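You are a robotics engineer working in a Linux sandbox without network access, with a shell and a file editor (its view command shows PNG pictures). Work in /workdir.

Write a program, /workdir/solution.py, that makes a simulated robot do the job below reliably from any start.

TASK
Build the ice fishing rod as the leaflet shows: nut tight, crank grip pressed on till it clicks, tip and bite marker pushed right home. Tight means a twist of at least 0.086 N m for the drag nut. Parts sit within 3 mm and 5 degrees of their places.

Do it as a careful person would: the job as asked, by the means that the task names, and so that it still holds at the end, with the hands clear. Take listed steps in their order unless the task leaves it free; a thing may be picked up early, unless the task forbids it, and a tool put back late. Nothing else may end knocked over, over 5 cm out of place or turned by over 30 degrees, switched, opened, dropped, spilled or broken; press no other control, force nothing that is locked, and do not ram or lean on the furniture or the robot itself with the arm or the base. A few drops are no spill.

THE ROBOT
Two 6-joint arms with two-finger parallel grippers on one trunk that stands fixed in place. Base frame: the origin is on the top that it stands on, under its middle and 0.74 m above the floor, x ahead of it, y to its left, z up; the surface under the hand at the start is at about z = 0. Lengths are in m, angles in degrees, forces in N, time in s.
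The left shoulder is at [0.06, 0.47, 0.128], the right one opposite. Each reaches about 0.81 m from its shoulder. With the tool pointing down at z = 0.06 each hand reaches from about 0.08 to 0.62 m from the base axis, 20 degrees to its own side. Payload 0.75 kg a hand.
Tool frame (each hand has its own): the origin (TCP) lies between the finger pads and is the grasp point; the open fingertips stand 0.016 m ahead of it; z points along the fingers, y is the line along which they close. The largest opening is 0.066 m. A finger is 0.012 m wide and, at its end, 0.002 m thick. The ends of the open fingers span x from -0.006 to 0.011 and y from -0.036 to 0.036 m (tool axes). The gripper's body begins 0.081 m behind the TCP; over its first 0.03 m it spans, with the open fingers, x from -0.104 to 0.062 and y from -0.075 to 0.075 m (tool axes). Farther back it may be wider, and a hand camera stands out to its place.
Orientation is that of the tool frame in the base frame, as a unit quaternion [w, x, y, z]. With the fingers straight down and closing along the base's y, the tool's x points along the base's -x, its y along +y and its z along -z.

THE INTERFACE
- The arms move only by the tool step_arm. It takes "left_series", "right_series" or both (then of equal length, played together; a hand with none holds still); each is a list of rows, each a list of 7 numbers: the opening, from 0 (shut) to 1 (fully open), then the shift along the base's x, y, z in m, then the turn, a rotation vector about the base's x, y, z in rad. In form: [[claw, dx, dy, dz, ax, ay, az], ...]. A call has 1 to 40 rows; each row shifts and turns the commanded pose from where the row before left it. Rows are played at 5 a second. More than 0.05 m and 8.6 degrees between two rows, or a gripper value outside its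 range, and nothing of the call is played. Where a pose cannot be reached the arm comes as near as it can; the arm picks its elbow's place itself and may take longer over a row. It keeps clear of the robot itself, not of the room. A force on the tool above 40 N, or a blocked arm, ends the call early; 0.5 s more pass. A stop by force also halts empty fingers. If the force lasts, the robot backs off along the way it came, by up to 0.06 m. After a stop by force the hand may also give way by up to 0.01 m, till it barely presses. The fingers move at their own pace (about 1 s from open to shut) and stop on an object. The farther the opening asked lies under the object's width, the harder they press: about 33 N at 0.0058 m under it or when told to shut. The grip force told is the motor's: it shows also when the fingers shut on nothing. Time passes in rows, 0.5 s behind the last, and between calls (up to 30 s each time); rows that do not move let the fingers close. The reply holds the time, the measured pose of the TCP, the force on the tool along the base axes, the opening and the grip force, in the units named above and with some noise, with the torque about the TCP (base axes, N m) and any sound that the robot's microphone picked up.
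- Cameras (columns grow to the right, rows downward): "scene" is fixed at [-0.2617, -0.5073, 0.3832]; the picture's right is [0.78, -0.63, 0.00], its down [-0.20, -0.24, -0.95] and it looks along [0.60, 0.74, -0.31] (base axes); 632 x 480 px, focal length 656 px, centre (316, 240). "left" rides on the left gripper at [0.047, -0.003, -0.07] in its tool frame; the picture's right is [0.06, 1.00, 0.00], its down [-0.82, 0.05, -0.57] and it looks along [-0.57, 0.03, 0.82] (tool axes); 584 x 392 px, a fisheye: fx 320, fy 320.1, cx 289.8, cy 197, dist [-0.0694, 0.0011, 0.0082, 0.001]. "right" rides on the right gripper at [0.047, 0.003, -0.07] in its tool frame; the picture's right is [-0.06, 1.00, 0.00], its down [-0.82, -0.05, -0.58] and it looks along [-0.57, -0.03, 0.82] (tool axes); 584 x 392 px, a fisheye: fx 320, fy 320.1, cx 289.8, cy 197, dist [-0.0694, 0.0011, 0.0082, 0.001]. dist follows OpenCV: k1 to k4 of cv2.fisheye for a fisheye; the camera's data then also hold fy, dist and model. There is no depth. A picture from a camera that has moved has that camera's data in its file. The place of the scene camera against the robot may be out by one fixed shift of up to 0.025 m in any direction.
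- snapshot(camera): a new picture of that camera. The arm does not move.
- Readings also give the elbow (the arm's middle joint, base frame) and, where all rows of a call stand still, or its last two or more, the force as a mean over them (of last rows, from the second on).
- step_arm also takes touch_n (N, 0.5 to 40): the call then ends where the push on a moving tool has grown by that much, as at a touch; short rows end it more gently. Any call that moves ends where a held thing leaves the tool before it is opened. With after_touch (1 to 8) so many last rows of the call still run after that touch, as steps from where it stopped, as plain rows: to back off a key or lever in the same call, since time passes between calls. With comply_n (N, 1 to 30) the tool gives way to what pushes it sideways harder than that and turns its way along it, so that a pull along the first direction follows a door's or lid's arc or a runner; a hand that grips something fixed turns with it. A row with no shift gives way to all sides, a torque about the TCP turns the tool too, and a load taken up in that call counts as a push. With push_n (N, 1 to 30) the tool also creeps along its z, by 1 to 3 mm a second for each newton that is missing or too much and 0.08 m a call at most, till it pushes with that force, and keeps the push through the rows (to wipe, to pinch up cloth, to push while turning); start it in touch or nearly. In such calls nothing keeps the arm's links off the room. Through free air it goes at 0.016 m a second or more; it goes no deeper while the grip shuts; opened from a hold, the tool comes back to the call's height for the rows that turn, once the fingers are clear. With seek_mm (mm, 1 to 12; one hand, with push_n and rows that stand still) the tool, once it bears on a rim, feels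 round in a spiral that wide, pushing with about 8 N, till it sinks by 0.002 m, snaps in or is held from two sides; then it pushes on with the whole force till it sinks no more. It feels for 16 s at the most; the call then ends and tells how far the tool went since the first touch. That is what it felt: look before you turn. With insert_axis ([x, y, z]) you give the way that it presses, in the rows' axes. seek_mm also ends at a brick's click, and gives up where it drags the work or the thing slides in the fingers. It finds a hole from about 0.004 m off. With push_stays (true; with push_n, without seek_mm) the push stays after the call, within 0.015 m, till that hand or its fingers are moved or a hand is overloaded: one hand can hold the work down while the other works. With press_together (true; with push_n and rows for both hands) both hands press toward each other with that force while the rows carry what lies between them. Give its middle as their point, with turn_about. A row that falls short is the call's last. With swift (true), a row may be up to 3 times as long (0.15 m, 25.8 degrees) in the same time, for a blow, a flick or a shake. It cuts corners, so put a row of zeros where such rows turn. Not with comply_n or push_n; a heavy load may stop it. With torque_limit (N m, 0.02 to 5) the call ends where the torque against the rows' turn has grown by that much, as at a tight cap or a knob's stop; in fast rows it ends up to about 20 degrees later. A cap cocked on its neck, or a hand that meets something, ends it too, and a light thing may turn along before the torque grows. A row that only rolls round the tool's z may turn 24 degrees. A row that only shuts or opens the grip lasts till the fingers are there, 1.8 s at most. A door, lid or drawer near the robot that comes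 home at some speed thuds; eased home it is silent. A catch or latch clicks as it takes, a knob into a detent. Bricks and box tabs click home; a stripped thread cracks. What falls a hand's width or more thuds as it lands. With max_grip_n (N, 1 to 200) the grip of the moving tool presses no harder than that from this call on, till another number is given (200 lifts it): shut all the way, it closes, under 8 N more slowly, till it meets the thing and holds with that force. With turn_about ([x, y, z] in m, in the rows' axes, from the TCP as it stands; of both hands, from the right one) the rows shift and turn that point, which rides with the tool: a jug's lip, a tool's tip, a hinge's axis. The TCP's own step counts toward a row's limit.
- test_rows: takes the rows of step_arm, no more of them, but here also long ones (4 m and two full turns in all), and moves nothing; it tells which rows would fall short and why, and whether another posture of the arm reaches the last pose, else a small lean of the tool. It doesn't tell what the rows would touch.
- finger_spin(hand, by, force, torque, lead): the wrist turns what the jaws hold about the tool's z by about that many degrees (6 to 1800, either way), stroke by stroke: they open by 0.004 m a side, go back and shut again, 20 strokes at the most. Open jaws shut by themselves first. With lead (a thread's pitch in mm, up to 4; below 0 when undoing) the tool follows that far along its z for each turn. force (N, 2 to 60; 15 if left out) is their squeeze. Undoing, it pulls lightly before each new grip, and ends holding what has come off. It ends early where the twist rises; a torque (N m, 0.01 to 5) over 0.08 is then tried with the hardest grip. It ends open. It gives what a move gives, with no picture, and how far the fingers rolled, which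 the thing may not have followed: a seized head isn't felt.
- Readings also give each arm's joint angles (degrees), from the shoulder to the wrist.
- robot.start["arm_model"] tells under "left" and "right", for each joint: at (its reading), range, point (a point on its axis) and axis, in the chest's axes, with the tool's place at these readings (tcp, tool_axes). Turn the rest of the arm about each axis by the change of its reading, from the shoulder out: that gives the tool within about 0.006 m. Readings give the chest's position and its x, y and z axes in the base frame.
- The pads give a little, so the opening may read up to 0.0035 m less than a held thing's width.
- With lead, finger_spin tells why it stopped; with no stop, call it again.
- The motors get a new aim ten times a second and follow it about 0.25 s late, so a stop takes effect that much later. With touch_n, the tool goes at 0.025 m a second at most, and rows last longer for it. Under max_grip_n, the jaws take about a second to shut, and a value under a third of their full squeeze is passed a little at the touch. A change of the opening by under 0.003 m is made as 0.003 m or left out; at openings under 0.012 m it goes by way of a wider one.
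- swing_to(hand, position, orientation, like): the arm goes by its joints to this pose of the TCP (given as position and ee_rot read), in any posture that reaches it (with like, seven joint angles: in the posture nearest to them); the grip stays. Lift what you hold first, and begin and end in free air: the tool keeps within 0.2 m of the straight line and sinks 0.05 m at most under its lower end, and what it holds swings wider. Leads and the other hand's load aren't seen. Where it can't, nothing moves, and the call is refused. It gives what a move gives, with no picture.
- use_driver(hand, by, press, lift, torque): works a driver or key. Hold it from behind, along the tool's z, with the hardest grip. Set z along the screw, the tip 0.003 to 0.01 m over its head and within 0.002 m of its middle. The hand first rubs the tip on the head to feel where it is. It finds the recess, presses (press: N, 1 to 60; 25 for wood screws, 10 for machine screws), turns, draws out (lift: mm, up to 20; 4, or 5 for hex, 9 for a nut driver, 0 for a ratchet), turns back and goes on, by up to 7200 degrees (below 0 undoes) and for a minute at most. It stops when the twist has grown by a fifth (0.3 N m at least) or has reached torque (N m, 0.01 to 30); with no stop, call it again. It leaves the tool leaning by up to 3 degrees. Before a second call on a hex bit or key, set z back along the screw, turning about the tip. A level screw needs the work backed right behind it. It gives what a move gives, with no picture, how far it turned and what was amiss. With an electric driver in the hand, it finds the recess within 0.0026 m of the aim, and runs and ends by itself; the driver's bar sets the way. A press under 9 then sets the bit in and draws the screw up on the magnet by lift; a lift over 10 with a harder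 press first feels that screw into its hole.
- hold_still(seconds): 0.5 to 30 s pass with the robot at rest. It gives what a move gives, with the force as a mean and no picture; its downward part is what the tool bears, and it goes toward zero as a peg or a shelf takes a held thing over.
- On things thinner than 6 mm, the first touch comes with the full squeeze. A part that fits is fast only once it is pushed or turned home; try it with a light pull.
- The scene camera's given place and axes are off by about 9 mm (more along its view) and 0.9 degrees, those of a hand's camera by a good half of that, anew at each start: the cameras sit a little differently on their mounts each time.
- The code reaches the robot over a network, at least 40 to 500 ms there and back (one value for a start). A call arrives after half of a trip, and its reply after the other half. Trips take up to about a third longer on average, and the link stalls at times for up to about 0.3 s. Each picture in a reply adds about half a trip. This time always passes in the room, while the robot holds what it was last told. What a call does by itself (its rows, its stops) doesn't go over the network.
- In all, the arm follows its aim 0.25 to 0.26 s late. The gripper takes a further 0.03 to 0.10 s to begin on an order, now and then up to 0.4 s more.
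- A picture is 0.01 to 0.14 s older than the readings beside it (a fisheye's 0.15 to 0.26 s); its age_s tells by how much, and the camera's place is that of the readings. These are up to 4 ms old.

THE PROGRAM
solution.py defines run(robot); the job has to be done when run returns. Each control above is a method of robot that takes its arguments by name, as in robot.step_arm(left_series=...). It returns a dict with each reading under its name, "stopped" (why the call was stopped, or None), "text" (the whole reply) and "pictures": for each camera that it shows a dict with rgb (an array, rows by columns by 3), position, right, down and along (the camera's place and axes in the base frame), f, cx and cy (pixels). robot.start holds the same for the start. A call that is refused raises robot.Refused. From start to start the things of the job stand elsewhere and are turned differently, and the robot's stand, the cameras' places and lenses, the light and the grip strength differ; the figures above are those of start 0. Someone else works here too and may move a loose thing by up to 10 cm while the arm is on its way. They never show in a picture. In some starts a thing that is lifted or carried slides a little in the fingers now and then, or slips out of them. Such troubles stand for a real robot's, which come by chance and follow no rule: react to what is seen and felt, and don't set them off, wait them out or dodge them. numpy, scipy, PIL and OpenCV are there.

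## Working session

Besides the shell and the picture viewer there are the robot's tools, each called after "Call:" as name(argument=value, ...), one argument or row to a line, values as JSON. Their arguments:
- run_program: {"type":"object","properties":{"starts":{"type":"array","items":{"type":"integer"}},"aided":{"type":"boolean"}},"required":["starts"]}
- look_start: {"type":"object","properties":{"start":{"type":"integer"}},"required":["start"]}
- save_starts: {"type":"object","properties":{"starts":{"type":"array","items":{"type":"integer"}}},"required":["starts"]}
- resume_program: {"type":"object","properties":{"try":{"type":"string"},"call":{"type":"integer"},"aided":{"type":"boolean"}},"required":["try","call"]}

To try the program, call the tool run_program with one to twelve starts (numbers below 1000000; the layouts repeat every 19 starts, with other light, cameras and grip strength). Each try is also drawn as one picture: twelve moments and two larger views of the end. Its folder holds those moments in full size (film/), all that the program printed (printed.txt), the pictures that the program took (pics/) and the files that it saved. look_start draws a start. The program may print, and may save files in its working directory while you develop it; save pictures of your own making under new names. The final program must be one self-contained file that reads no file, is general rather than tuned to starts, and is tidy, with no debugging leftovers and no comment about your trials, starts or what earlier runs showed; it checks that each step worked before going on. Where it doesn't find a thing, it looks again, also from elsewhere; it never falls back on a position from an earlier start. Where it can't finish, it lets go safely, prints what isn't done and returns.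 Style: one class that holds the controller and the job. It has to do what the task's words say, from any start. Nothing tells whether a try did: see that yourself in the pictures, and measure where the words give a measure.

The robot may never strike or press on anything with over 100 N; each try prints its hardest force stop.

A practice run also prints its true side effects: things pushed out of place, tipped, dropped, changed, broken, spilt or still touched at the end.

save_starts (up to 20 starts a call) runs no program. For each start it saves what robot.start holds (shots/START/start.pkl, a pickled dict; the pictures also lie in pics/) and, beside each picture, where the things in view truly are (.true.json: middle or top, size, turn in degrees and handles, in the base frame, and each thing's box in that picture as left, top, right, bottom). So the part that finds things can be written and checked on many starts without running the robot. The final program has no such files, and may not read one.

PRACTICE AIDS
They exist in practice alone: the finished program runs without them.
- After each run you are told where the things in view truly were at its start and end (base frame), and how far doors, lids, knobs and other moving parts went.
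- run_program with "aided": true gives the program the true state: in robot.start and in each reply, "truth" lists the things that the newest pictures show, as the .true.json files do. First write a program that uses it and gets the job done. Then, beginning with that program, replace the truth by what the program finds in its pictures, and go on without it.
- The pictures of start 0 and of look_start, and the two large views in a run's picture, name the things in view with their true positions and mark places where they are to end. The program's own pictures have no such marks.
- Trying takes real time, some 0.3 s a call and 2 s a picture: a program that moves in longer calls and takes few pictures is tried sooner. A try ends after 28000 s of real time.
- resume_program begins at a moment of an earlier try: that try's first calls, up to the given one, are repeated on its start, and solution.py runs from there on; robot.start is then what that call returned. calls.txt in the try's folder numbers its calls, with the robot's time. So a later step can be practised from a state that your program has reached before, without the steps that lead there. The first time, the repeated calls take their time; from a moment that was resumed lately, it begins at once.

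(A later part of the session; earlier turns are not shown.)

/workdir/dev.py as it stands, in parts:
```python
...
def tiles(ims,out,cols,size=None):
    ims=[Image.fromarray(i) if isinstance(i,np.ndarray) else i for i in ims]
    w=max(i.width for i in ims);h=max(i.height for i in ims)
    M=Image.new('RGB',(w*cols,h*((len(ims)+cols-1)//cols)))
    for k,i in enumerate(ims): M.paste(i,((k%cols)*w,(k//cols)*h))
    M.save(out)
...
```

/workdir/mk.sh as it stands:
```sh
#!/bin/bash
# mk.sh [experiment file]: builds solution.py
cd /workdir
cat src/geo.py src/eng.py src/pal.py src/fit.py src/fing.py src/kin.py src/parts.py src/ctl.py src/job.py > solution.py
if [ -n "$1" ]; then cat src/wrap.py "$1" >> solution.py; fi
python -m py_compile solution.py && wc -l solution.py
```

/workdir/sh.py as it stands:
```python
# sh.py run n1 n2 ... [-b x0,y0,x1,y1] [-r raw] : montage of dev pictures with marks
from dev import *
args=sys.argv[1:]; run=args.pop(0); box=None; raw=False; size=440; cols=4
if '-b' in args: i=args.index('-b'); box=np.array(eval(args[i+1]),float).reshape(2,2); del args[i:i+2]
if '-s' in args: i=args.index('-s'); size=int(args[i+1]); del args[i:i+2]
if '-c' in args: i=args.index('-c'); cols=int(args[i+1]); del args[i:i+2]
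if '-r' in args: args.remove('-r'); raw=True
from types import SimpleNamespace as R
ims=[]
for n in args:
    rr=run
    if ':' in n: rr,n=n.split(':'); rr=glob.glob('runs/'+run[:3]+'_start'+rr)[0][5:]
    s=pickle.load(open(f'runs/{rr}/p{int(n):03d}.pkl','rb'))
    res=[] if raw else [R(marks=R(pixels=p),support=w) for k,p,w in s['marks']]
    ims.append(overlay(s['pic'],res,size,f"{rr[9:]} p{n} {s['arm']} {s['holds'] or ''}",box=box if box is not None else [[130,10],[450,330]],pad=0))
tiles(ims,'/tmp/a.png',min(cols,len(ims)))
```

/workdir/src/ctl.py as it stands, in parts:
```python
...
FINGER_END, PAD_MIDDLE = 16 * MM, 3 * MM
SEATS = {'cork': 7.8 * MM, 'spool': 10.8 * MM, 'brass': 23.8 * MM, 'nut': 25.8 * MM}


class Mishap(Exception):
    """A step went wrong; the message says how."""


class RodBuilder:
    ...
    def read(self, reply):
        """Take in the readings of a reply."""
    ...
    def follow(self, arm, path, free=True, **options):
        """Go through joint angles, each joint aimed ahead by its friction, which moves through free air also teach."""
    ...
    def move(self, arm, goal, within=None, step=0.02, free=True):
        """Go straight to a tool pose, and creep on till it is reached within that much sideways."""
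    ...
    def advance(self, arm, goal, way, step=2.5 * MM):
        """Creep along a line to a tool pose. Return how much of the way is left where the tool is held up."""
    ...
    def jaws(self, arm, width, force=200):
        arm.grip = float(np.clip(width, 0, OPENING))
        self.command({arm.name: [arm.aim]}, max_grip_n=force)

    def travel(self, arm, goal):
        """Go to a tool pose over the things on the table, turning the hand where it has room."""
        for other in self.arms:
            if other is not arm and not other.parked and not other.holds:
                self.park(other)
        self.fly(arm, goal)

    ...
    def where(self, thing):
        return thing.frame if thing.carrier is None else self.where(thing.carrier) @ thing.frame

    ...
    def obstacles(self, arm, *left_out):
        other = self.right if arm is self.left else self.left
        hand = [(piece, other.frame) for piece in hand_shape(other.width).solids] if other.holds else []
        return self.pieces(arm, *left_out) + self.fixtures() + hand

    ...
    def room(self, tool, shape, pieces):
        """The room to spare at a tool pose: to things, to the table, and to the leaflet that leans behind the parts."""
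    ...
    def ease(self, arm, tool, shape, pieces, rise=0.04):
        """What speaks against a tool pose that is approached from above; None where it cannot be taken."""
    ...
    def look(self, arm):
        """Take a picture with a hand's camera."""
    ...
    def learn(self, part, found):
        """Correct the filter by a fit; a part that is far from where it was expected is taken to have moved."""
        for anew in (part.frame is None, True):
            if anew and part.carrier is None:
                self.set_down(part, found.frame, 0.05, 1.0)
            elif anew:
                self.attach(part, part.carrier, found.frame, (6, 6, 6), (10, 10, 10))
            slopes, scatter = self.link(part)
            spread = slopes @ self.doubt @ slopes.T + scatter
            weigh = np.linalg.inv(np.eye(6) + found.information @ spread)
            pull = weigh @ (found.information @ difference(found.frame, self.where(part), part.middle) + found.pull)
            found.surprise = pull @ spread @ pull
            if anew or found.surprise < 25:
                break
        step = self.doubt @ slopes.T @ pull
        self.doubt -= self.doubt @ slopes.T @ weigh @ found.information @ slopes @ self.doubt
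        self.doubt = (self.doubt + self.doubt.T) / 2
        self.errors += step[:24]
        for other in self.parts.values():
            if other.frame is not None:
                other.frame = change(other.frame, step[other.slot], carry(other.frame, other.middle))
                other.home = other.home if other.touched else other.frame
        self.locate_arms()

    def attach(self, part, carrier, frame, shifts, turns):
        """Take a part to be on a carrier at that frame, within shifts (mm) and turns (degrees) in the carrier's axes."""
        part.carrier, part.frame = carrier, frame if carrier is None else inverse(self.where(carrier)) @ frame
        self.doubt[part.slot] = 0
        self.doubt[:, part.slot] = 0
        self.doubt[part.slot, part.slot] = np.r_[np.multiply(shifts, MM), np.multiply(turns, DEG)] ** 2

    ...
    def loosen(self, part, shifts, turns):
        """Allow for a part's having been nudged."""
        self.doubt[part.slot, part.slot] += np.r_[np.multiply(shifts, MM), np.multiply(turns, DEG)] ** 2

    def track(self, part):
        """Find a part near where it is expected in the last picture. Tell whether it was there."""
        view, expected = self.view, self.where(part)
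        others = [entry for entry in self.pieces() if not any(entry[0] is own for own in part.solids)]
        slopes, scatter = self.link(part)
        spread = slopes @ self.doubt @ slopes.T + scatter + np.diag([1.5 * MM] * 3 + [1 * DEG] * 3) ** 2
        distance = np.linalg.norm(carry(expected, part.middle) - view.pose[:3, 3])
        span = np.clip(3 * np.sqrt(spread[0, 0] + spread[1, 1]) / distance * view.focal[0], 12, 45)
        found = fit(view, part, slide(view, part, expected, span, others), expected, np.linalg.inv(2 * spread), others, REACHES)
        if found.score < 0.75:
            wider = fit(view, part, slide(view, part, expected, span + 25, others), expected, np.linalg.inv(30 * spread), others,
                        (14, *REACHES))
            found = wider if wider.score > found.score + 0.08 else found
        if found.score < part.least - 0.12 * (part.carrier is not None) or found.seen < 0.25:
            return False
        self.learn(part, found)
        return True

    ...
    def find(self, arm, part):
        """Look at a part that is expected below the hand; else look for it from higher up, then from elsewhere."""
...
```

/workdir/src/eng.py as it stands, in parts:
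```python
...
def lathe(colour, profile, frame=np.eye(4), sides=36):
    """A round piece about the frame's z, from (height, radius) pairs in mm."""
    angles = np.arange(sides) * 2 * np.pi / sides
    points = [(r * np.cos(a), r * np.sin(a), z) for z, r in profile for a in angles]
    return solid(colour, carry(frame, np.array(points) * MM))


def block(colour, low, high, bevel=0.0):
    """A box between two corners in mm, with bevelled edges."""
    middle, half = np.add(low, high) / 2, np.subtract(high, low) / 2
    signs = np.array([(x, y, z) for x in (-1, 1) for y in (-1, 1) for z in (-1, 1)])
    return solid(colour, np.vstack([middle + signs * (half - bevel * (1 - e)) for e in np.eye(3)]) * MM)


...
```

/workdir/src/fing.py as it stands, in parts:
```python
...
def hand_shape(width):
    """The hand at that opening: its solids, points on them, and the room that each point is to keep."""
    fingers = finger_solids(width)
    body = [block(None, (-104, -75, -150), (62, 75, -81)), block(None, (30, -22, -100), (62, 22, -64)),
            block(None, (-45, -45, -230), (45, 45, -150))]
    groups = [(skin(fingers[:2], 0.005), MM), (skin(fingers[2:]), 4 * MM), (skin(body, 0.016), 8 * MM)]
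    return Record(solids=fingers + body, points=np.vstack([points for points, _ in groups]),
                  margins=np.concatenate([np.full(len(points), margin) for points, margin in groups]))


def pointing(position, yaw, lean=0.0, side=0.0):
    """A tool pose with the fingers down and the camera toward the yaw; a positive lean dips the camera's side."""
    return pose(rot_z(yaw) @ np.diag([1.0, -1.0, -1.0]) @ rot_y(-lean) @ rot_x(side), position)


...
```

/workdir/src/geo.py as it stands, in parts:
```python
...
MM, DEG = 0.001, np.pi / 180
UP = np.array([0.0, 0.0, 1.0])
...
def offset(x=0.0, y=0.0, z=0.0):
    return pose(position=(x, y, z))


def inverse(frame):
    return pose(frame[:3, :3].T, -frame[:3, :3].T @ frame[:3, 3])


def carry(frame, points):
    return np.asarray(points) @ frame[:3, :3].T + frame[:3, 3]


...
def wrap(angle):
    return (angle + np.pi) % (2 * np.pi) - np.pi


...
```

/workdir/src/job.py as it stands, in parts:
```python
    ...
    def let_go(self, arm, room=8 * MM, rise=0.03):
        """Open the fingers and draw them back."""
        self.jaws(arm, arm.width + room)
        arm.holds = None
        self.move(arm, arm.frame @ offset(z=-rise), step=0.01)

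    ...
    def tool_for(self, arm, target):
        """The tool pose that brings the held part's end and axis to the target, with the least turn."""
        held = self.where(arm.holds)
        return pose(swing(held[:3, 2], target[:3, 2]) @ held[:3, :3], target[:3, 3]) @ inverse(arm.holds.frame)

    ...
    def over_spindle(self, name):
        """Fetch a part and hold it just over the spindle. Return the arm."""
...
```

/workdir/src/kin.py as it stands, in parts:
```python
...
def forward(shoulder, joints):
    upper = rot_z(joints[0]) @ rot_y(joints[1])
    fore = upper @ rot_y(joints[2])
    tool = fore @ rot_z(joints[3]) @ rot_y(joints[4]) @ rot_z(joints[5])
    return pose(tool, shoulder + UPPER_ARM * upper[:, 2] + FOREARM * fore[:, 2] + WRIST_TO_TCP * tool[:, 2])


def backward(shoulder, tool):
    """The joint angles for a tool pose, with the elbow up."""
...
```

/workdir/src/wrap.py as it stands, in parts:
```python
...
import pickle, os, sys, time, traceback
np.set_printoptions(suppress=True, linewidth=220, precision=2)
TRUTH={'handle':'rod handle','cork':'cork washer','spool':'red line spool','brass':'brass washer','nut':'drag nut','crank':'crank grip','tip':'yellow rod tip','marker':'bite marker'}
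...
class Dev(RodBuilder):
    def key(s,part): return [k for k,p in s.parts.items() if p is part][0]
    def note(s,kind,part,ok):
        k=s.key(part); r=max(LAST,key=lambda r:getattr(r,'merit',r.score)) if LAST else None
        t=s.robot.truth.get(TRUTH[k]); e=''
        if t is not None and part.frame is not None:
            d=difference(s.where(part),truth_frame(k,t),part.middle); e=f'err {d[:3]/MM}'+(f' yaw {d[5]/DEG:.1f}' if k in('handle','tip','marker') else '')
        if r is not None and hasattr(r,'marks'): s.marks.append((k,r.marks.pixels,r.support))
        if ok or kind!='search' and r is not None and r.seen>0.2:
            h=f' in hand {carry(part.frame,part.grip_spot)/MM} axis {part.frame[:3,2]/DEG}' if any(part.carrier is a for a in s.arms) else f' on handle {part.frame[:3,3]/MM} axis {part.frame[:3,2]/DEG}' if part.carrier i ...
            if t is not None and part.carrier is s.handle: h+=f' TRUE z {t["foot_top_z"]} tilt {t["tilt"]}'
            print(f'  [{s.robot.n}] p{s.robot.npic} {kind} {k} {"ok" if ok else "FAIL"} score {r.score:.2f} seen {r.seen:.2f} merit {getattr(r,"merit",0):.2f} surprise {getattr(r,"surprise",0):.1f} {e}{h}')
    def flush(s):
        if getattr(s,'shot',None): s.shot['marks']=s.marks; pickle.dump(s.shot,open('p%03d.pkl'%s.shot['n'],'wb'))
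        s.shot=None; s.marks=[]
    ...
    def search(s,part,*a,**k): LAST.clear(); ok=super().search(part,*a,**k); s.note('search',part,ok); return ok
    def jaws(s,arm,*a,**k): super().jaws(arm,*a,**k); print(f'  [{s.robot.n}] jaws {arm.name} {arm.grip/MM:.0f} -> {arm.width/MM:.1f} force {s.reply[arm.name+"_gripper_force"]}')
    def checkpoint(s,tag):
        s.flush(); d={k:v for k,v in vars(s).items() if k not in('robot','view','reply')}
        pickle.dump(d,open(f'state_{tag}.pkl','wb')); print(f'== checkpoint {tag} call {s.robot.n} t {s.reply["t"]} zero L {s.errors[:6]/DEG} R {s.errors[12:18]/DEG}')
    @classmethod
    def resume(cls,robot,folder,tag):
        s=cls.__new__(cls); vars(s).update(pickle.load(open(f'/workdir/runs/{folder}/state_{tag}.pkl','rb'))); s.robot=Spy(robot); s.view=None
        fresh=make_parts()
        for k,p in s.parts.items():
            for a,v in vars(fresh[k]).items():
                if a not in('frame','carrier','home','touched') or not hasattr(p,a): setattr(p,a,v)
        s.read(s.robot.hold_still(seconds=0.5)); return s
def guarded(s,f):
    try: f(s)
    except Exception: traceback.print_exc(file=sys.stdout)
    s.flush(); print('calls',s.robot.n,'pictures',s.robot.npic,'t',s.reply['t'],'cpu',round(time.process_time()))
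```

```bash
cd /workdir; grep -h -E "lower|on handle|jaws|FAIL" runs/011_start[156]/printed.txt | cut -c1-200 | sed 's/merit 0.00 //; s/surprise/s/' ; grep -h -E "in hand" runs/011_start[156]/printed.txt | grep -E "cork|brass" | awk '{$7="";$8="";$9="";$10="";$11="";print}' | cut -c1-150; python sh.py 011_start2 16 17 18 1:25 1:26 5:27 5:30 1:29 -b 210,70,370,230
```

```text
  [37] jaws left 0 -> 23.1 force 22.4
  [43] jaws left 31 -> 31.0 force 0.0
  [64] jaws left 0 -> 30.8 force 23.0
   lower cork left 0.4 at [-0.2  0.5 10.9] [-0.6, 4.7, 2.6]
  [103] jaws left 37 -> 37.0 force 0.1
  [106] p16 track cork ok score 0.87 seen 1.00 s 1.8 err [-3.39 -1.39 -0.11] on handle [-0.22  0.01  7.8 ] axis [ 2.43  0.31 57.24] TRUE z [0.008, 0.011] tilt 0
  [127] jaws right 0 -> 57.0 force 23.2
   lower spool left 14.4 at [-1.1  1.3 25.6] [7.6, 15.2, 13.8]
   lower spool left -0.4 at [ 0.2 -0.8 10.9] [0.9, 5.5, 6.7]
  [158] jaws right 63 -> 62.9 force 0.1
  [161] p22 track spool ok score 0.89 seen 1.00 s 0.5 err [-2.33 -0.98  0.02] on handle [-0.25 -0.26 10.91] axis [ 1.05  0.71 57.28] TRUE z [0.011, 0.036] tilt 0
  [181] jaws left 0 -> 19.6 force 23.1
   lower brass left 0.3 at [ 0.6 -0.2 24.6] [-7.1, 16.2, 1.4]
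  [204] jaws left 26 -> 25.5 force 0.1
  [207] p29 track brass ok score 0.94 seen 1.00 s 0.9 err [-1.25 -0.48 -0.57] on handle [ 0.24  0.22 24.29] axis [ 0.74  1.34 57.28] TRUE z [0.025, 0.027] tilt 0
  [221] jaws left 0 -> 23.5 force 22.9
  [10] p3 track crank FAIL score 0.51 seen 1.00 s 0.0 err [ -76.32 -100.71    2.99]
  [29] jaws left 0 -> 23.1 force 33.1
  [35] jaws left 31 -> 31.1 force 0.0
  [53] jaws left 0 -> 30.8 force 33.0
   lower cork left 14.5 at [ 1.2  1.4 25.2] [4.3, -6.9, 10.2]
   lower cork left 14.0 at [ 0.7  0.2 24.7] [-6.8, 13.6, 2.9]
   lower cork left 0.3 at [-0.8  0.7 11. ] [2.9, -4.6, 7.8]
  [88] jaws left 37 -> 36.4 force 0.1
  [91] p15 track cork ok score 0.88 seen 1.00 s 1.2 err [-6.11 -3.51  0.07] on handle [-0.27  0.15  8.08] axis [ 1.72  0.67 57.27] TRUE z [0.008, 0.011] tilt 0
  [105] jaws left 0 -> 54.9 force 33.0
   lower spool left -0.7 at [ 0.1  0.2 10.6] [1.2, -4.1, 7.9]
  [157] jaws left 61 -> 60.9 force 0.0
  [160] p23 track spool ok score 0.92 seen 1.00 s 0.4 err [-6.52 -2.68 -0.19] on handle [ 0.1   0.08 10.8 ] axis [-1.04  0.11 57.29] TRUE z [0.011, 0.036] tilt 0
  [172] jaws left 0 -> 20.6 force 33.2
   lower brass left 1.2 at [ 1.1 -0.4 28.6] [1.0, -6.2, 12.0]
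  [198] jaws left 27 -> 26.6 force 0.0
  [201] p30 track brass ok score 0.91 seen 1.00 s 3.4 err [-6.4  -3.48  0.11] on handle [ 1.13 -0.2  25.09] axis [ 1.98 -0.23 57.26] TRUE z [0.025, 0.028] tilt 3
  [214] jaws left 0 -> 23.8 force 33.2
  [26] jaws left 0 -> 22.9 force 33.4
  [32] jaws left 31 -> 30.9 force 0.2
  [49] jaws left 0 -> 30.7 force 32.6
   lower cork left 0.1 at [-0.3 -0.3 10.8] [5.8, -14.1, 11.2]
  [87] jaws left 37 -> 36.7 force 0.0
  [90] p15 track cork ok score 0.92 seen 1.00 s 2.1 err [-11.67 -12.1   -0.3 ] on handle [0.03 0.31 7.72] axis [ 2.52  0.43 57.24] TRUE z [0.008, 0.011] tilt 0
  [101] jaws left 0 -> 56.4 force 32.9
   lower spool left 14.5 at [-0.1  0.6 25.8] [5.6, -11.8, 13.0]
   lower spool left 0.4 at [-2.8 -1.7 11.8] [-7.6, 19.9, -1.4]
  [155] jaws left 62 -> 62.1 force 0.1
  [158] p23 track spool ok score 0.95 seen 1.00 s 0.5 err [-11.93 -11.11  -0.22] on handle [-0.44 -0.19 10.77] axis [-0.43 -0.04 57.29] TRUE z [0.011, 0.036] tilt 0
  [170] jaws left 0 -> 20.8 force 33.0
   lower brass left 0.5 at [-0.2  0.9 28.4] [1.7, -4.4, 5.5]
  [203] jaws left 27 -> 26.8 force 0.0
  [206] p30 track brass ok score 0.93 seen 1.00 s 3.1 err [-12.65 -10.8   -0.31] on handle [-0.59  0.78 24.73] axis [-1.48  1.75 57.25] TRUE z [0.025, 0.028] tilt 3
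  [212] p32 track nut FAIL score 0.00 seen 1.00 s 0.0 err [22.2  33.05  1.07]
  [215] p33 track nut FAIL score 0.00 seen 1.00 s 0.0 err [22.2  33.05  1.07]
  [227] jaws left 0 -> 23.1 force 33.0
[67] p13 track cork ok score      surprise 0.9 err [-1.79 -1.87 0.45] in hand [ 2.91 -0.12 12.81] axis [ -0.23 -0.31 -57.29]
[70] p14 track cork ok score      surprise 1.0 err [-4.07 -2.29 1.54] in hand [ 3.11 -0.09 12.45] axis [ -0.58 -0.05 -57.29]
[81] p15 track cork ok score      surprise 0.3 err [-3.56 -1.44 0. ] in hand [ 3.17 -0.09 12.36] axis [ -0.48 0.01 -57.29]
[184] p26 track brass ok score      surprise 3.4 err [-1.18 -0.1 -0.53] in hand [ 3.24 -0.25 16.64] axis [ 9.87 0.14 -56.44]
[187] p27 track brass ok score      surprise 2.2 err [-2.12 -0.35 -0.01] in hand [ 3.08 -0.08 16.85] axis [ 9.4 0.32 -56.52]
[195] p28 track brass ok score      surprise 0.9 err [-1.41 -0.79 0.01] in hand [ 3.09 -0.11 16.73] axis [ 8.41 0.51 -56.67]
[56] p12 track cork ok score      surprise 0.0 err [-3.71 -4.23 0.56] in hand [ 3.6 0.18 12.59] axis [ -0.44 0.5 -57.29]
[59] p13 track cork ok score      surprise 2.1 err [-5.98 -4.49 -0.21] in hand [ 3.85 0.07 12.2 ] axis [ -1.05 0.54 -57.28]
[65] p14 track cork ok score      surprise 0.8 err [-5.83 -3.5 -0.17] in hand [ 3.93 0.02 12.07] axis [ -1.16 0.51 -57.28]
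[175] p27 track brass ok score      surprise 0.0 err [-5.2 -3.57 0.08] in hand [ 2.76 -0.1 12.34] axis [ 1.56 0.39 -57.27]
[178] p28 track brass ok score      surprise 1.9 err [-6.42 -3.63 -0.16] in hand [ 2.77 -0. 12.09] axis [ 0.36 0.07 -57.29]
[187] p29 track brass ok score      surprise 1.4 err [-6.39 -3.51 -0.27] in hand [ 2.8 0.02 11.89] axis [ -0.3 0.39 -57.29]
[52] p12 track cork ok score      surprise 0.6 err [ -5.54 -13.65 0.01] in hand [ 3.2 -0.09 12.51] axis [ -0.26 0.44 -57.29]
[55] p13 track cork ok score      surprise 0.4 err [-12.47 -12.11 -0.68] in hand [ 3.32 -0.08 12.34] axis [ -0.18 0.69 -57.29]
[66] p14 track cork ok score      surprise 0.4 err [-11.64 -11.92 -0.61] in hand [ 3.41 -0.07 12.15] axis [ -0.34 0.72 -57.29]
[173] p27 track brass ok score      surprise 0.3 err [ -7.73 -13.69 0.13] in hand [ 3.09 -0.07 11.35] axis [ 1.06 -0.39 -57.28]
[176] p28 track brass ok score      surprise 0.0 err [-12.72 -10.49 -1.31] in hand [ 2.97 -0.01 11.51] axis [ 0.95 -0.06 -57.29]
[187] p29 track brass ok score      surprise 0.0 err [-12.57 -11.23 -1.54] in hand [ 2.95 -0.06 11.41] axis [ 0.52 0.4 -57.29]
```

View /tmp/a.png

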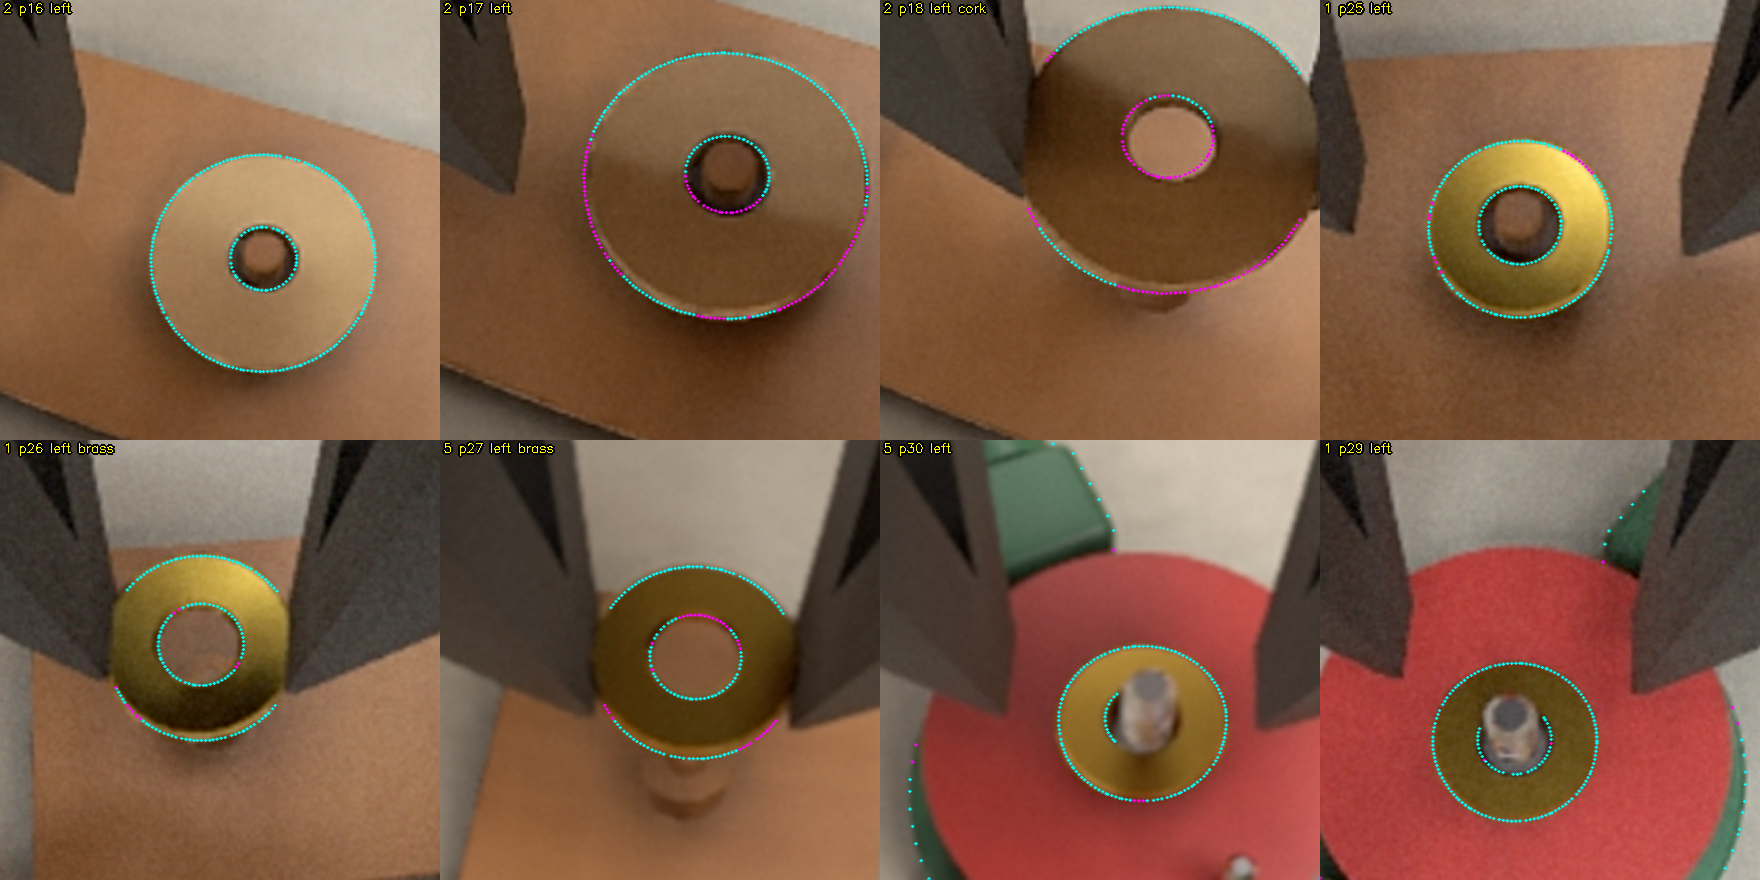

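```bash
cd /workdir; python - <<'E'
w=open('src/wrap.py').read()
w=w.replace("np.set_printoptions(","_log=open('log.txt','w'); _print=print\ndef print(*a,**k):\n    k.pop('file',None); _print(*a,file=_log,**k); _log.flush()\nnp.set_printoptions(")
w=w.replace("except Exception: traceback.print_exc(file=sys.stdout)","except Exception as e: print(traceback.format_exc()); _print('EXC',repr(e)[:200])")
w=w.replace("""score {r.score:.2f} seen {r.seen:.2f} merit {getattr(r,"merit",0):.2f} surprise {getattr(r,"surprise",0):.1f}""","""{getattr(r,"merit",r.score):.2f}/{r.seen:.2f} s{getattr(r,"surprise",0):.0f}""")
w=w.replace("precision=2","precision=1")
w=w.replace("""force {s.reply[arm.name+"_gripper_force"]}')""","""force {s.reply[arm.name+"_gripper_force"]}')
    def grip(s,arm,part,*a,**k):
        print('    before grip',s.key(part),carry(inverse(arm.frame)@s.where(part),part.grip_spot)/MM); return super().grip(arm,part,*a,**k)
    def tell(s,*names):
        for k in names:
            t=s.robot.truth.get(TRUTH[k]); print('    TRUE',k,t and (t['centre'],t['foot_top_z'],'yaw',t['yaw'],'tilt',t['tilt']))""")
open('src/wrap.py','w').write(w)
c=open('src/ctl.py').read()
c=c.replace("SEATS = {'cork': 7.8 * MM, 'spool': 10.8 * MM, 'brass': 23.8 * MM, 'nut': 25.8 * MM}","SEATS = {'cork': 8 * MM, 'spool': 11 * MM, 'brass': 24.4 * MM, 'nut': 26.4 * MM}")
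c=c.replace("found.score < part.least - 0.12 * (part.carrier is not None)","found.score < (0.5 if part.carrier is None else 0.4)")
open('src/ctl.py','w').write(c)
E
cat > exp/e3.py <<'E'
def job(s):
    a=s.left; nut=s.parts['nut']; h=s.handle
    left=s.advance(a,s.tool_for(a,h.frame@offset(z=26*MM)),-UP)
    print('left',left/MM,'at',(inverse(h.frame)@s.where(nut))[:3,3]/MM,s.reply['left_force'],s.reply['left_torque'])
    s.look(a); s.track(nut); s.track(h); s.tell('nut','handle','spool','brass')
    for k in range(6):
        r=s.robot.finger_spin(hand='left',by=360,force=15,torque=0.05,lead=1.0); s.read(r)
        print(r['text'] if k==0 else '', 'tool',a.frame[:3,3]/MM,'joints',a.told/DEG,'w',a.width,r['t'])
        s.look(a); s.tell('nut','handle','spool','brass')
def run(robot): guarded(Dev.resume(robot,'011_start5','overnut'),job)
E
./mk.sh exp/e3.py
```

```text
1223 solution.py
```

Call:
resume_program(
  try="011_start5",
  call=237,
  aided=true,
)

```text
start 5: the program ran to its end; ended at 334 s after 27 calls; force stops 0; side effects: none; picture: runs/012_start5/film.png
truly, at the start (base frame, m): rod handle middle [0.173, 0.19, 0.02], turned -79.0 degrees; cork washer middle [0.356, 0.292, 0.02], turned -96.0 degrees; red line spool middle [0.184, -0.053, 0.012], turned 90.0 degrees; brass washer middle [0.35, 0.238, 0.019], turned -96.0 degrees; yellow rod tip middle [0.368, -0.066, 0.02], turned -100.0 degrees; bite marker middle [0.327, -0.047, 0.02], turned -100.0 degrees; drag nut middle [0.36, 0.337, 0.015], turned -96.0 degrees; crank grip middle [0.511, 0.334, 0.006], turned -168.0 degrees; woolly hat middle [0.57, 0.548, 0.093], turned -75.0 degrees; ice fishing lure middle [0.58, -0.5, 0.006], turned -88.0 degrees;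 parts board middle [0.357, 0.307, 0.012], turned -96.0 degrees; ice fishing lure middle [0.62, -0.42, 0.006], turned -101.0 degrees; cloudberry jar middle [0.63, -0.82, 0.053], turned -127.0 degrees
truly, at the end (base frame, m): rod handle middle [0.255, 0.106, 0.02], turned -152.0 degrees; red line spool middle [0.225, 0.091, 0.023], turned 31.0 degrees; brass washer middle [0.225, 0.091, 0.026], turned 167.0 degrees; yellow rod tip middle [0.368, -0.066, 0.02], turned -100.0 degrees; bite marker middle [0.327, -0.047, 0.02], turned -100.0 degrees; drag nut middle [0.225, 0.09, 0.039], turned -54.0 degrees; crank grip middle [0.511, 0.334, 0.006], turned -168.0 degrees; tip rest middle [0.349, -0.047, 0.011], turned -100.0 degrees; parts board middle [0.357, 0.307, 0.012], turned -96.0 degrees; leaflet middle [0.542, 0.049, 0.133], turned -83.0 degrees; ice fishing lure middle [0.58, -0.5, 0.006], turned -88.0 degrees; ice fishing lure middle [0.62, -0.42, 0.006], turned -101.0 degrees
```

```bash
cd /workdir; cat $(ls -d runs/* | tail -1)/log.txt | cut -c1-420
```

```text
left 6.889508743118062 at [-0.1  0.2 32.9] [3.8, -6.5, 15.1] [0.53, 0.31, 0.02]
  [9] p1 track nut ok 0.72/0.77 s0 err [-6.  -3.4 -0.1] in hand [ 1.  -0.  15.2] axis [ -0.4   0.1 -57.3]
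  [9] p1 track handle ok 0.87/0.42 s0 err [-7.3 -3.6  0. ] yaw -0.9
    TRUE nut ([0.23, 0.084, 0.04], [0.033, 0.047], 'yaw', -79.0, 'tilt', 0)
    TRUE handle ([0.23, 0.117, 0.02], [0.0, 0.041], 'yaw', -88.0, 'tilt', 0)
    TRUE spool ([0.231, 0.084, 0.023], [0.011, 0.035], 'yaw', 94.0, 'tilt', 0)
    TRUE brass ([0.231, 0.084, 0.026], [0.025, 0.027], 'yaw', -126.0, 'tilt', 0)
  [10] finger_spin !! the grip shut on nothing ['fingers rolled: 330.0', 'strokes: 6', 'stopped: the grip shut on nothing']
t: 316.2
left_position: [0.2246, 0.0753, 0.0614]
left_ee_rot: [0.006, 0.996, 0.087, 0.018]
left_force: [-2.4, 5.2, 2.1]
left_mean force: [-2.88, 5.87, 2.27]
left_torque: [0.02, 0.06, 0.1]
left_width: 0.0231
left_gripper_force: 13.3
left_joint angles: [68.2, 18.9, 0.0, 97.2, -2.0, 62.7, -101.0]
left_elbow: [0.117, 0.328, 0.3928]
right_position: [0.25, -0.4219, 0.2381]
right_ee_rot: [-0.001, 0.001, 1.0, 0.001]
right_force: [7.6, 1.4, 3.6]
right_mean force: [7.84, 0.71, 3.28]
right_torque: [0.08, -0.19, 0.02]
right_width: 0.0661
right_gripper_force: 0.1
right_joint angles: [14.1, -30.9, 0.0, 116.7, 0.1, 94.2, 14.2]
right_elbow: [-0.04, -0.495, 0.4159]
chest position: [0.0, 0.0, 0.128]
chest axes: [[1.0, 0.0, 0.0001], [0.0, 1.0, 0.0], [-0.0001, 0.0, 1.0]]
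fingers rolled: 330.0
strokes: 6
stopped: the grip shut on nothing tool [219.6  77.9  62.3] joints [-68.2  30.1  85.9   2.   62.7 100.9] w 0.0231 316.2
    TRUE nut ([0.225, 0.09, 0.039], [0.032, 0.046], 'yaw', -54.0, 'tilt', 0)
    TRUE handle ([0.255, 0.106, 0.02], [0.0, 0.041], 'yaw', -152.0, 'tilt', 0)
    TRUE spool ([0.225, 0.091, 0.023], [0.011, 0.035], 'yaw', 31.0, 'tilt', 0)
    TRUE brass ([0.225, 0.091, 0.026], [0.025, 0.027], 'yaw', 167.0, 'tilt', 0)
  [13] finger_spin !! the grip shut on nothing ['fingers rolled: 0.0', 'strokes: 0', 'stopped: the grip shut on nothing']
 tool [219.6  77.8  62.5] joints [-68.2  30.1  85.8   2.   62.8 100.9] w 0.0 318.3
    TRUE nut ([0.225, 0.09, 0.039], [0.032, 0.046], 'yaw', -54.0, 'tilt', 0)
    TRUE handle ([0.255, 0.106, 0.02], [0.0, 0.041], 'yaw', -152.0, 'tilt', 0)
    TRUE spool ([0.225, 0.091, 0.023], [0.011, 0.035], 'yaw', 31.0, 'tilt', 0)
    TRUE brass ([0.225, 0.091, 0.026], [0.025, 0.027], 'yaw', 167.0, 'tilt', 0)
  [16] finger_spin !! the jaws are shut, and hold nothing ['fingers rolled: 0.0', 'strokes: 0', 'stopped: the jaws are shut, and hold nothing']
 tool [219.6  77.8  62.5] joints [-68.2  30.1  85.8   2.   62.8 100.9] w 0.0 321.9
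    TRUE nut ([0.225, 0.09, 0.039], [0.032, 0.046], 'yaw', -54.0, 'tilt', 0)
    TRUE handle ([0.255, 0.106, 0.02], [0.0, 0.041], 'yaw', -152.0, 'tilt', 0)
    TRUE spool ([0.225, 0.091, 0.023], [0.011, 0.035], 'yaw', 31.0, 'tilt', 0)
    TRUE brass ([0.225, 0.091, 0.026], [0.025, 0.027], 'yaw', 167.0, 'tilt', 0)
  [19] finger_spin !! the jaws are shut, and hold nothing ['fingers rolled: 0.0', 'strokes: 0', 'stopped: the jaws are shut, and hold nothing']
 tool [219.6  77.8  62.5] joints [-68.2  30.1  85.8   2.   62.8 100.9] w 0.0 325.5
    TRUE nut ([0.225, 0.09, 0.039], [0.032, 0.046], 'yaw', -54.0, 'tilt', 0)
    TRUE handle ([0.255, 0.106, 0.02], [0.0, 0.041], 'yaw', -152.0, 'tilt', 0)
    TRUE spool ([0.225, 0.091, 0.023], [0.011, 0.035], 'yaw', 31.0, 'tilt', 0)
    TRUE brass ([0.225, 0.091, 0.026], [0.025, 0.027], 'yaw', 167.0, 'tilt', 0)
  [22] finger_spin !! the jaws are shut, and hold nothing ['fingers rolled: 0.0', 'strokes: 0', 'stopped: the jaws are shut, and hold nothing']
 tool [219.6  77.8  62.5] joints [-68.2  30.1  85.8   2.   62.8 100.9] w 0.0 329.0
    TRUE nut ([0.225, 0.09, 0.039], [0.032, 0.046], 'yaw', -54.0, 'tilt', 0)
    TRUE handle ([0.255, 0.106, 0.02], [0.0, 0.041], 'yaw', -152.0, 'tilt', 0)
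    TRUE spool ([0.225, 0.091, 0.023], [0.011, 0.035], 'yaw', 31.0, 'tilt', 0)
    TRUE brass ([0.225, 0.091, 0.026], [0.025, 0.027], 'yaw', 167.0, 'tilt', 0)
  [25] finger_spin !! the jaws are shut, and hold nothing ['fingers rolled: 0.0', 'strokes: 0', 'stopped: the jaws are shut, and hold nothing']
 tool [219.6  77.8  62.5] joints [-68.2  30.1  85.8   2.   62.8 100.9] w 0.0 332.6
    TRUE nut ([0.225, 0.09, 0.039], [0.032, 0.046], 'yaw', -54.0, 'tilt', 0)
    TRUE handle ([0.255, 0.106, 0.02], [0.0, 0.041], 'yaw', -152.0, 'tilt', 0)
    TRUE spool ([0.225, 0.091, 0.023], [0.011, 0.035], 'yaw', 31.0, 'tilt', 0)
    TRUE brass ([0.225, 0.091, 0.026], [0.025, 0.027], 'yaw', 167.0, 'tilt', 0)
calls 27 pictures 7 t 333.7 cpu 1
```

```bash
cd /workdir; ls runs/012_start5/film runs/011_start5/film; python - <<'E'
from dev import *
ims=[Image.open(f).crop((120,0,520,400)).resize((560,560),Image.LANCZOS) for f in sorted(glob.glob('runs/012_start5/film/*'))[0:3]+sorted(glob.glob('runs/011_start5/film/*'))[5:11:2]]
tiles(ims,'/tmp/a.png',3)
E
```

```text
runs/011_start5/film:
00_0s.png
01_17s.png
02_34s.png
03_55s.png
04_72s.png
05_88s.png
06_104s.png
07_124s.png
08_146s.png
09_183s.png
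10_214s.png
11_244s.png

runs/012_start5/film:
00_0s.png
01_17s.png
02_40s.png
03_55s.png
04_72s.png
05_93s.png
06_111s.png
07_139s.png
08_164s.png
09_192s.png
10_240s.png
11_334s.png
```

View /tmp/a.png

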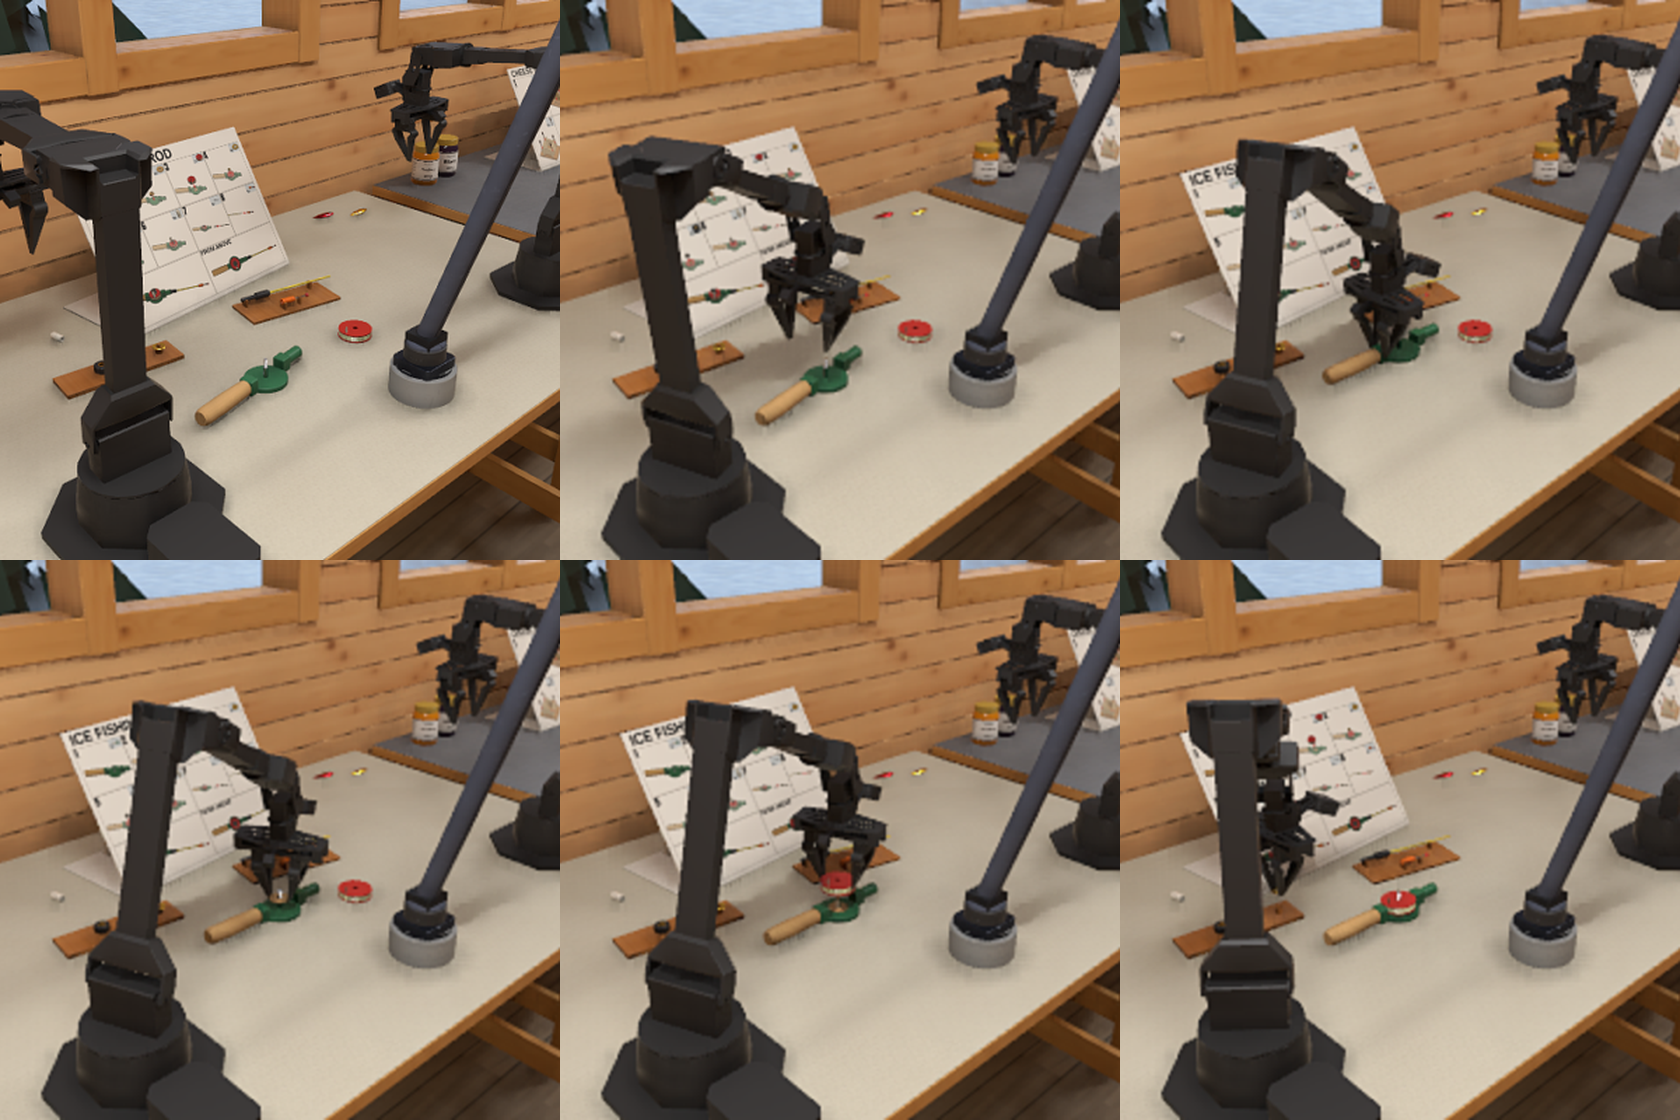

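```bash
cd /workdir; python - <<'E'
f=open('src/fing.py').read()
f=f.replace('''    body = [block(None, (-104, -75, -150), (62, 75, -81)), block(None, (30, -22, -100), (62, 22, -64)),
            block(None, (-45, -45, -230), (45, 45, -150))]''','''    body = [block(None, (-38, -75, -115), (38, 75, -81)), block(None, (25, -22, -110), (62, 22, -64)),
            block(None, (-108, -28, -160), (-20, 28, -88)), block(None, (-45, -45, -230), (45, 45, -115))]''')
open('src/fing.py','w').write(f)
j=open('src/job.py').read()
j+='''
    # ------------------------------------------------------------ the nut

    def hold_handle(self):
        """Take the cork in the left hand, leaning away from the spindle so that the right hand has room."""
        handle, arm = self.handle, self.left
        shape, best = hand_shape(44 * MM), None
        pieces = self.obstacles(arm, handle) + [(SWEEP, handle.frame)]
        for turned in (0, np.pi):
            for lean in range(0, 50, 5):
                tool = handle.frame @ pointing((-128 * MM, 0, 13.6 * MM), turned, -lean * DEG * np.cos(turned))
                tool = tool @ offset(-PAD_MIDDLE, 0, -11 * MM)
                strain = self.ease(arm, tool, shape, pieces)
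                print('    hold', turned, lean, strain, backward(arm.shoulder, tool) / DEG)
                if strain is not None and (best is None or strain + lean / 90 < best[0]):
                    best = strain + lean / 90, inverse(handle.frame) @ tool
        if best is None:
            raise Mishap('the handle cannot be held')
        arm.grip = 46 * MM
        self.travel(arm, offset(z=0.045) @ handle.frame @ best[1])
        self.find(arm, handle)
        self.move(arm, offset(z=0.02) @ handle.frame @ best[1], within=MM)
        self.move(arm, handle.frame @ best[1], within=0.7 * MM, step=0.006)
        self.jaws(arm, 0)
        if abs(arm.width - 26 * MM) > 4 * MM:
            raise Mishap('the fingers did not close on the cork')
        arm.holds = handle
        self.loosen(handle, (1.5, 1.5, 0.3), (0.3, 0.3, 2))

    def set_on_nut(self):
        nut, handle = self.parts['nut'], self.handle
        arm = self.over_spindle('nut')
        left = self.advance(arm, self.tool_for(arm, handle.frame @ offset(z=THREAD_START)), -UP)
        print('   nut left', left / MM)
        self.attach(nut, handle, handle.frame @ offset(z=THREAD_START), (0.5, 0.5, 1), (1, 1, 1))
        self.let_go(arm, 8 * MM, 0.02)
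        self.loosen(handle, (2, 2, 0), (0, 0, 2))
        self.find(arm, handle)
        self.track(nut)
'''
open('src/job.py','w').write(j)
c=open('src/ctl.py').read()
c=c.replace("\n\n\nclass Mishap","\nTHREAD_START = 33 * MM\nSWEEP = lathe(None, [(60, 40), (105, 80), (125, 112), (400, 112)], sides=24)\n\n\nclass Mishap")
open('src/ctl.py','w').write(c)
E
cat > exp/e3.py <<'E'
def job(s):
    a=s.left; nut=s.parts['nut']; h=s.handle
    s.advance(a,s.tool_for(a,h.frame@offset(z=THREAD_START)),-UP)
    s.attach(nut,h,h.frame@offset(z=THREAD_START),(0.5,0.5,1),(1,1,1)); s.let_go(a,8*MM,0.02); s.loosen(h,(2,2,0),(0,0,2)); s.find(a,h); s.track(nut)
    s.hold_handle(); s.checkpoint('held')
    a=s.right; a.grip=40*MM
    def at(roll,z):
        p=carry(s.where(nut),(0,0,z)); t=pointing(p,0)@offset(z=-FINGER_END); q=backward(a.shoulder,t); q[5]=roll; return forward(a.shoulder,q)
    s.travel(a,offset(z=0.05)@at(-130*DEG,8*MM)); s.look(a); s.track(h); s.track(nut)
    s.move(a,offset(z=0.012)@at(-130*DEG,8*MM),within=MM); s.look(a); s.track(h); s.track(nut)
    for k in range(6):
        s.move(a,offset(z=0.003)@at(-130*DEG,8*MM)); s.move(a,at(-130*DEG,8*MM),within=0.6*MM); s.jaws(a,0,15)
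        z0=a.frame[2,3]
        for part in range(4):
            s.follow(a,[a.joints+np.r_[0,0,0,0,0,8*DEG*(i+1)] for i in range(8)],free=False)
            print('   roll',a.joints[5]/DEG,'tq',np.array(s.reply['right_torque'])*100,'f',s.reply['right_force'],'pos',a.frame[:3,3]/MM,'w',a.width/MM,'L tq',np.array(s.reply['left_torque'])*100)
        s.jaws(a,34*MM); s.move(a,offset(z=0.008)@at(-130*DEG,8*MM)); s.loosen(h,(1,1,0),(0,0,1)); s.loosen(nut,(0,0,1),(0,0,0))
        s.look(a); s.track(h); s.track(nut); s.tell('nut','handle','spool','brass')
    s.checkpoint('spun')
def run(robot): guarded(Dev.resume(robot,'011_start5','overnut'),job)
E
./mk.sh exp/e3.py
```

```text
1274 solution.py
```

Call:
resume_program(
  try="011_start5",
  call=237,
  aided=true,
)

```text
start 5: the program ran to its end; ended at 443 s after 120 calls; force stops 0; side effects: jig handle is still touched; picture: runs/013_start5/film.png
truly, at the start (base frame, m): rod handle middle [0.173, 0.19, 0.02], turned -79.0 degrees; cork washer middle [0.356, 0.292, 0.02], turned -96.0 degrees; red line spool middle [0.184, -0.053, 0.012], turned 90.0 degrees; brass washer middle [0.35, 0.238, 0.019], turned -96.0 degrees; yellow rod tip middle [0.368, -0.066, 0.02], turned -100.0 degrees; bite marker middle [0.327, -0.047, 0.02], turned -100.0 degrees; drag nut middle [0.36, 0.337, 0.015], turned -96.0 degrees; crank grip middle [0.511, 0.334, 0.006], turned -168.0 degrees; woolly hat middle [0.57, 0.548, 0.093], turned -75.0 degrees; ice fishing lure middle [0.58, -0.5, 0.006], turned -88.0 degrees; parts board middle [0.357, 0.307, 0.012], turned -96.0 degrees; ice fishing lure middle [0.62, -0.42, 0.006], turned -101.0 degrees; cloudberry jar middle [0.63, -0.82, 0.053],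 turned -127.0 degrees
truly, at the end (base frame, m): rod handle middle [0.229, 0.117, 0.022], turned -88.0 degrees; red line spool middle [0.23, 0.083, 0.025], turned 140.0 degrees; brass washer middle [0.23, 0.083, 0.028], turned -77.0 degrees; yellow rod tip middle [0.368, -0.066, 0.02], turned -100.0 degrees; bite marker middle [0.327, -0.047, 0.02], turned -100.0 degrees; drag nut middle [0.231, 0.084, 0.038], turned 106.0 degrees; crank grip middle [0.511, 0.334, 0.006], turned -168.0 degrees; parts board middle [0.357, 0.307, 0.012], turned -96.0 degrees; tip rest middle [0.349, -0.047, 0.011], turned -100.0 degrees; leaflet middle [0.542, 0.049, 0.133], turned -83.0 degrees
```

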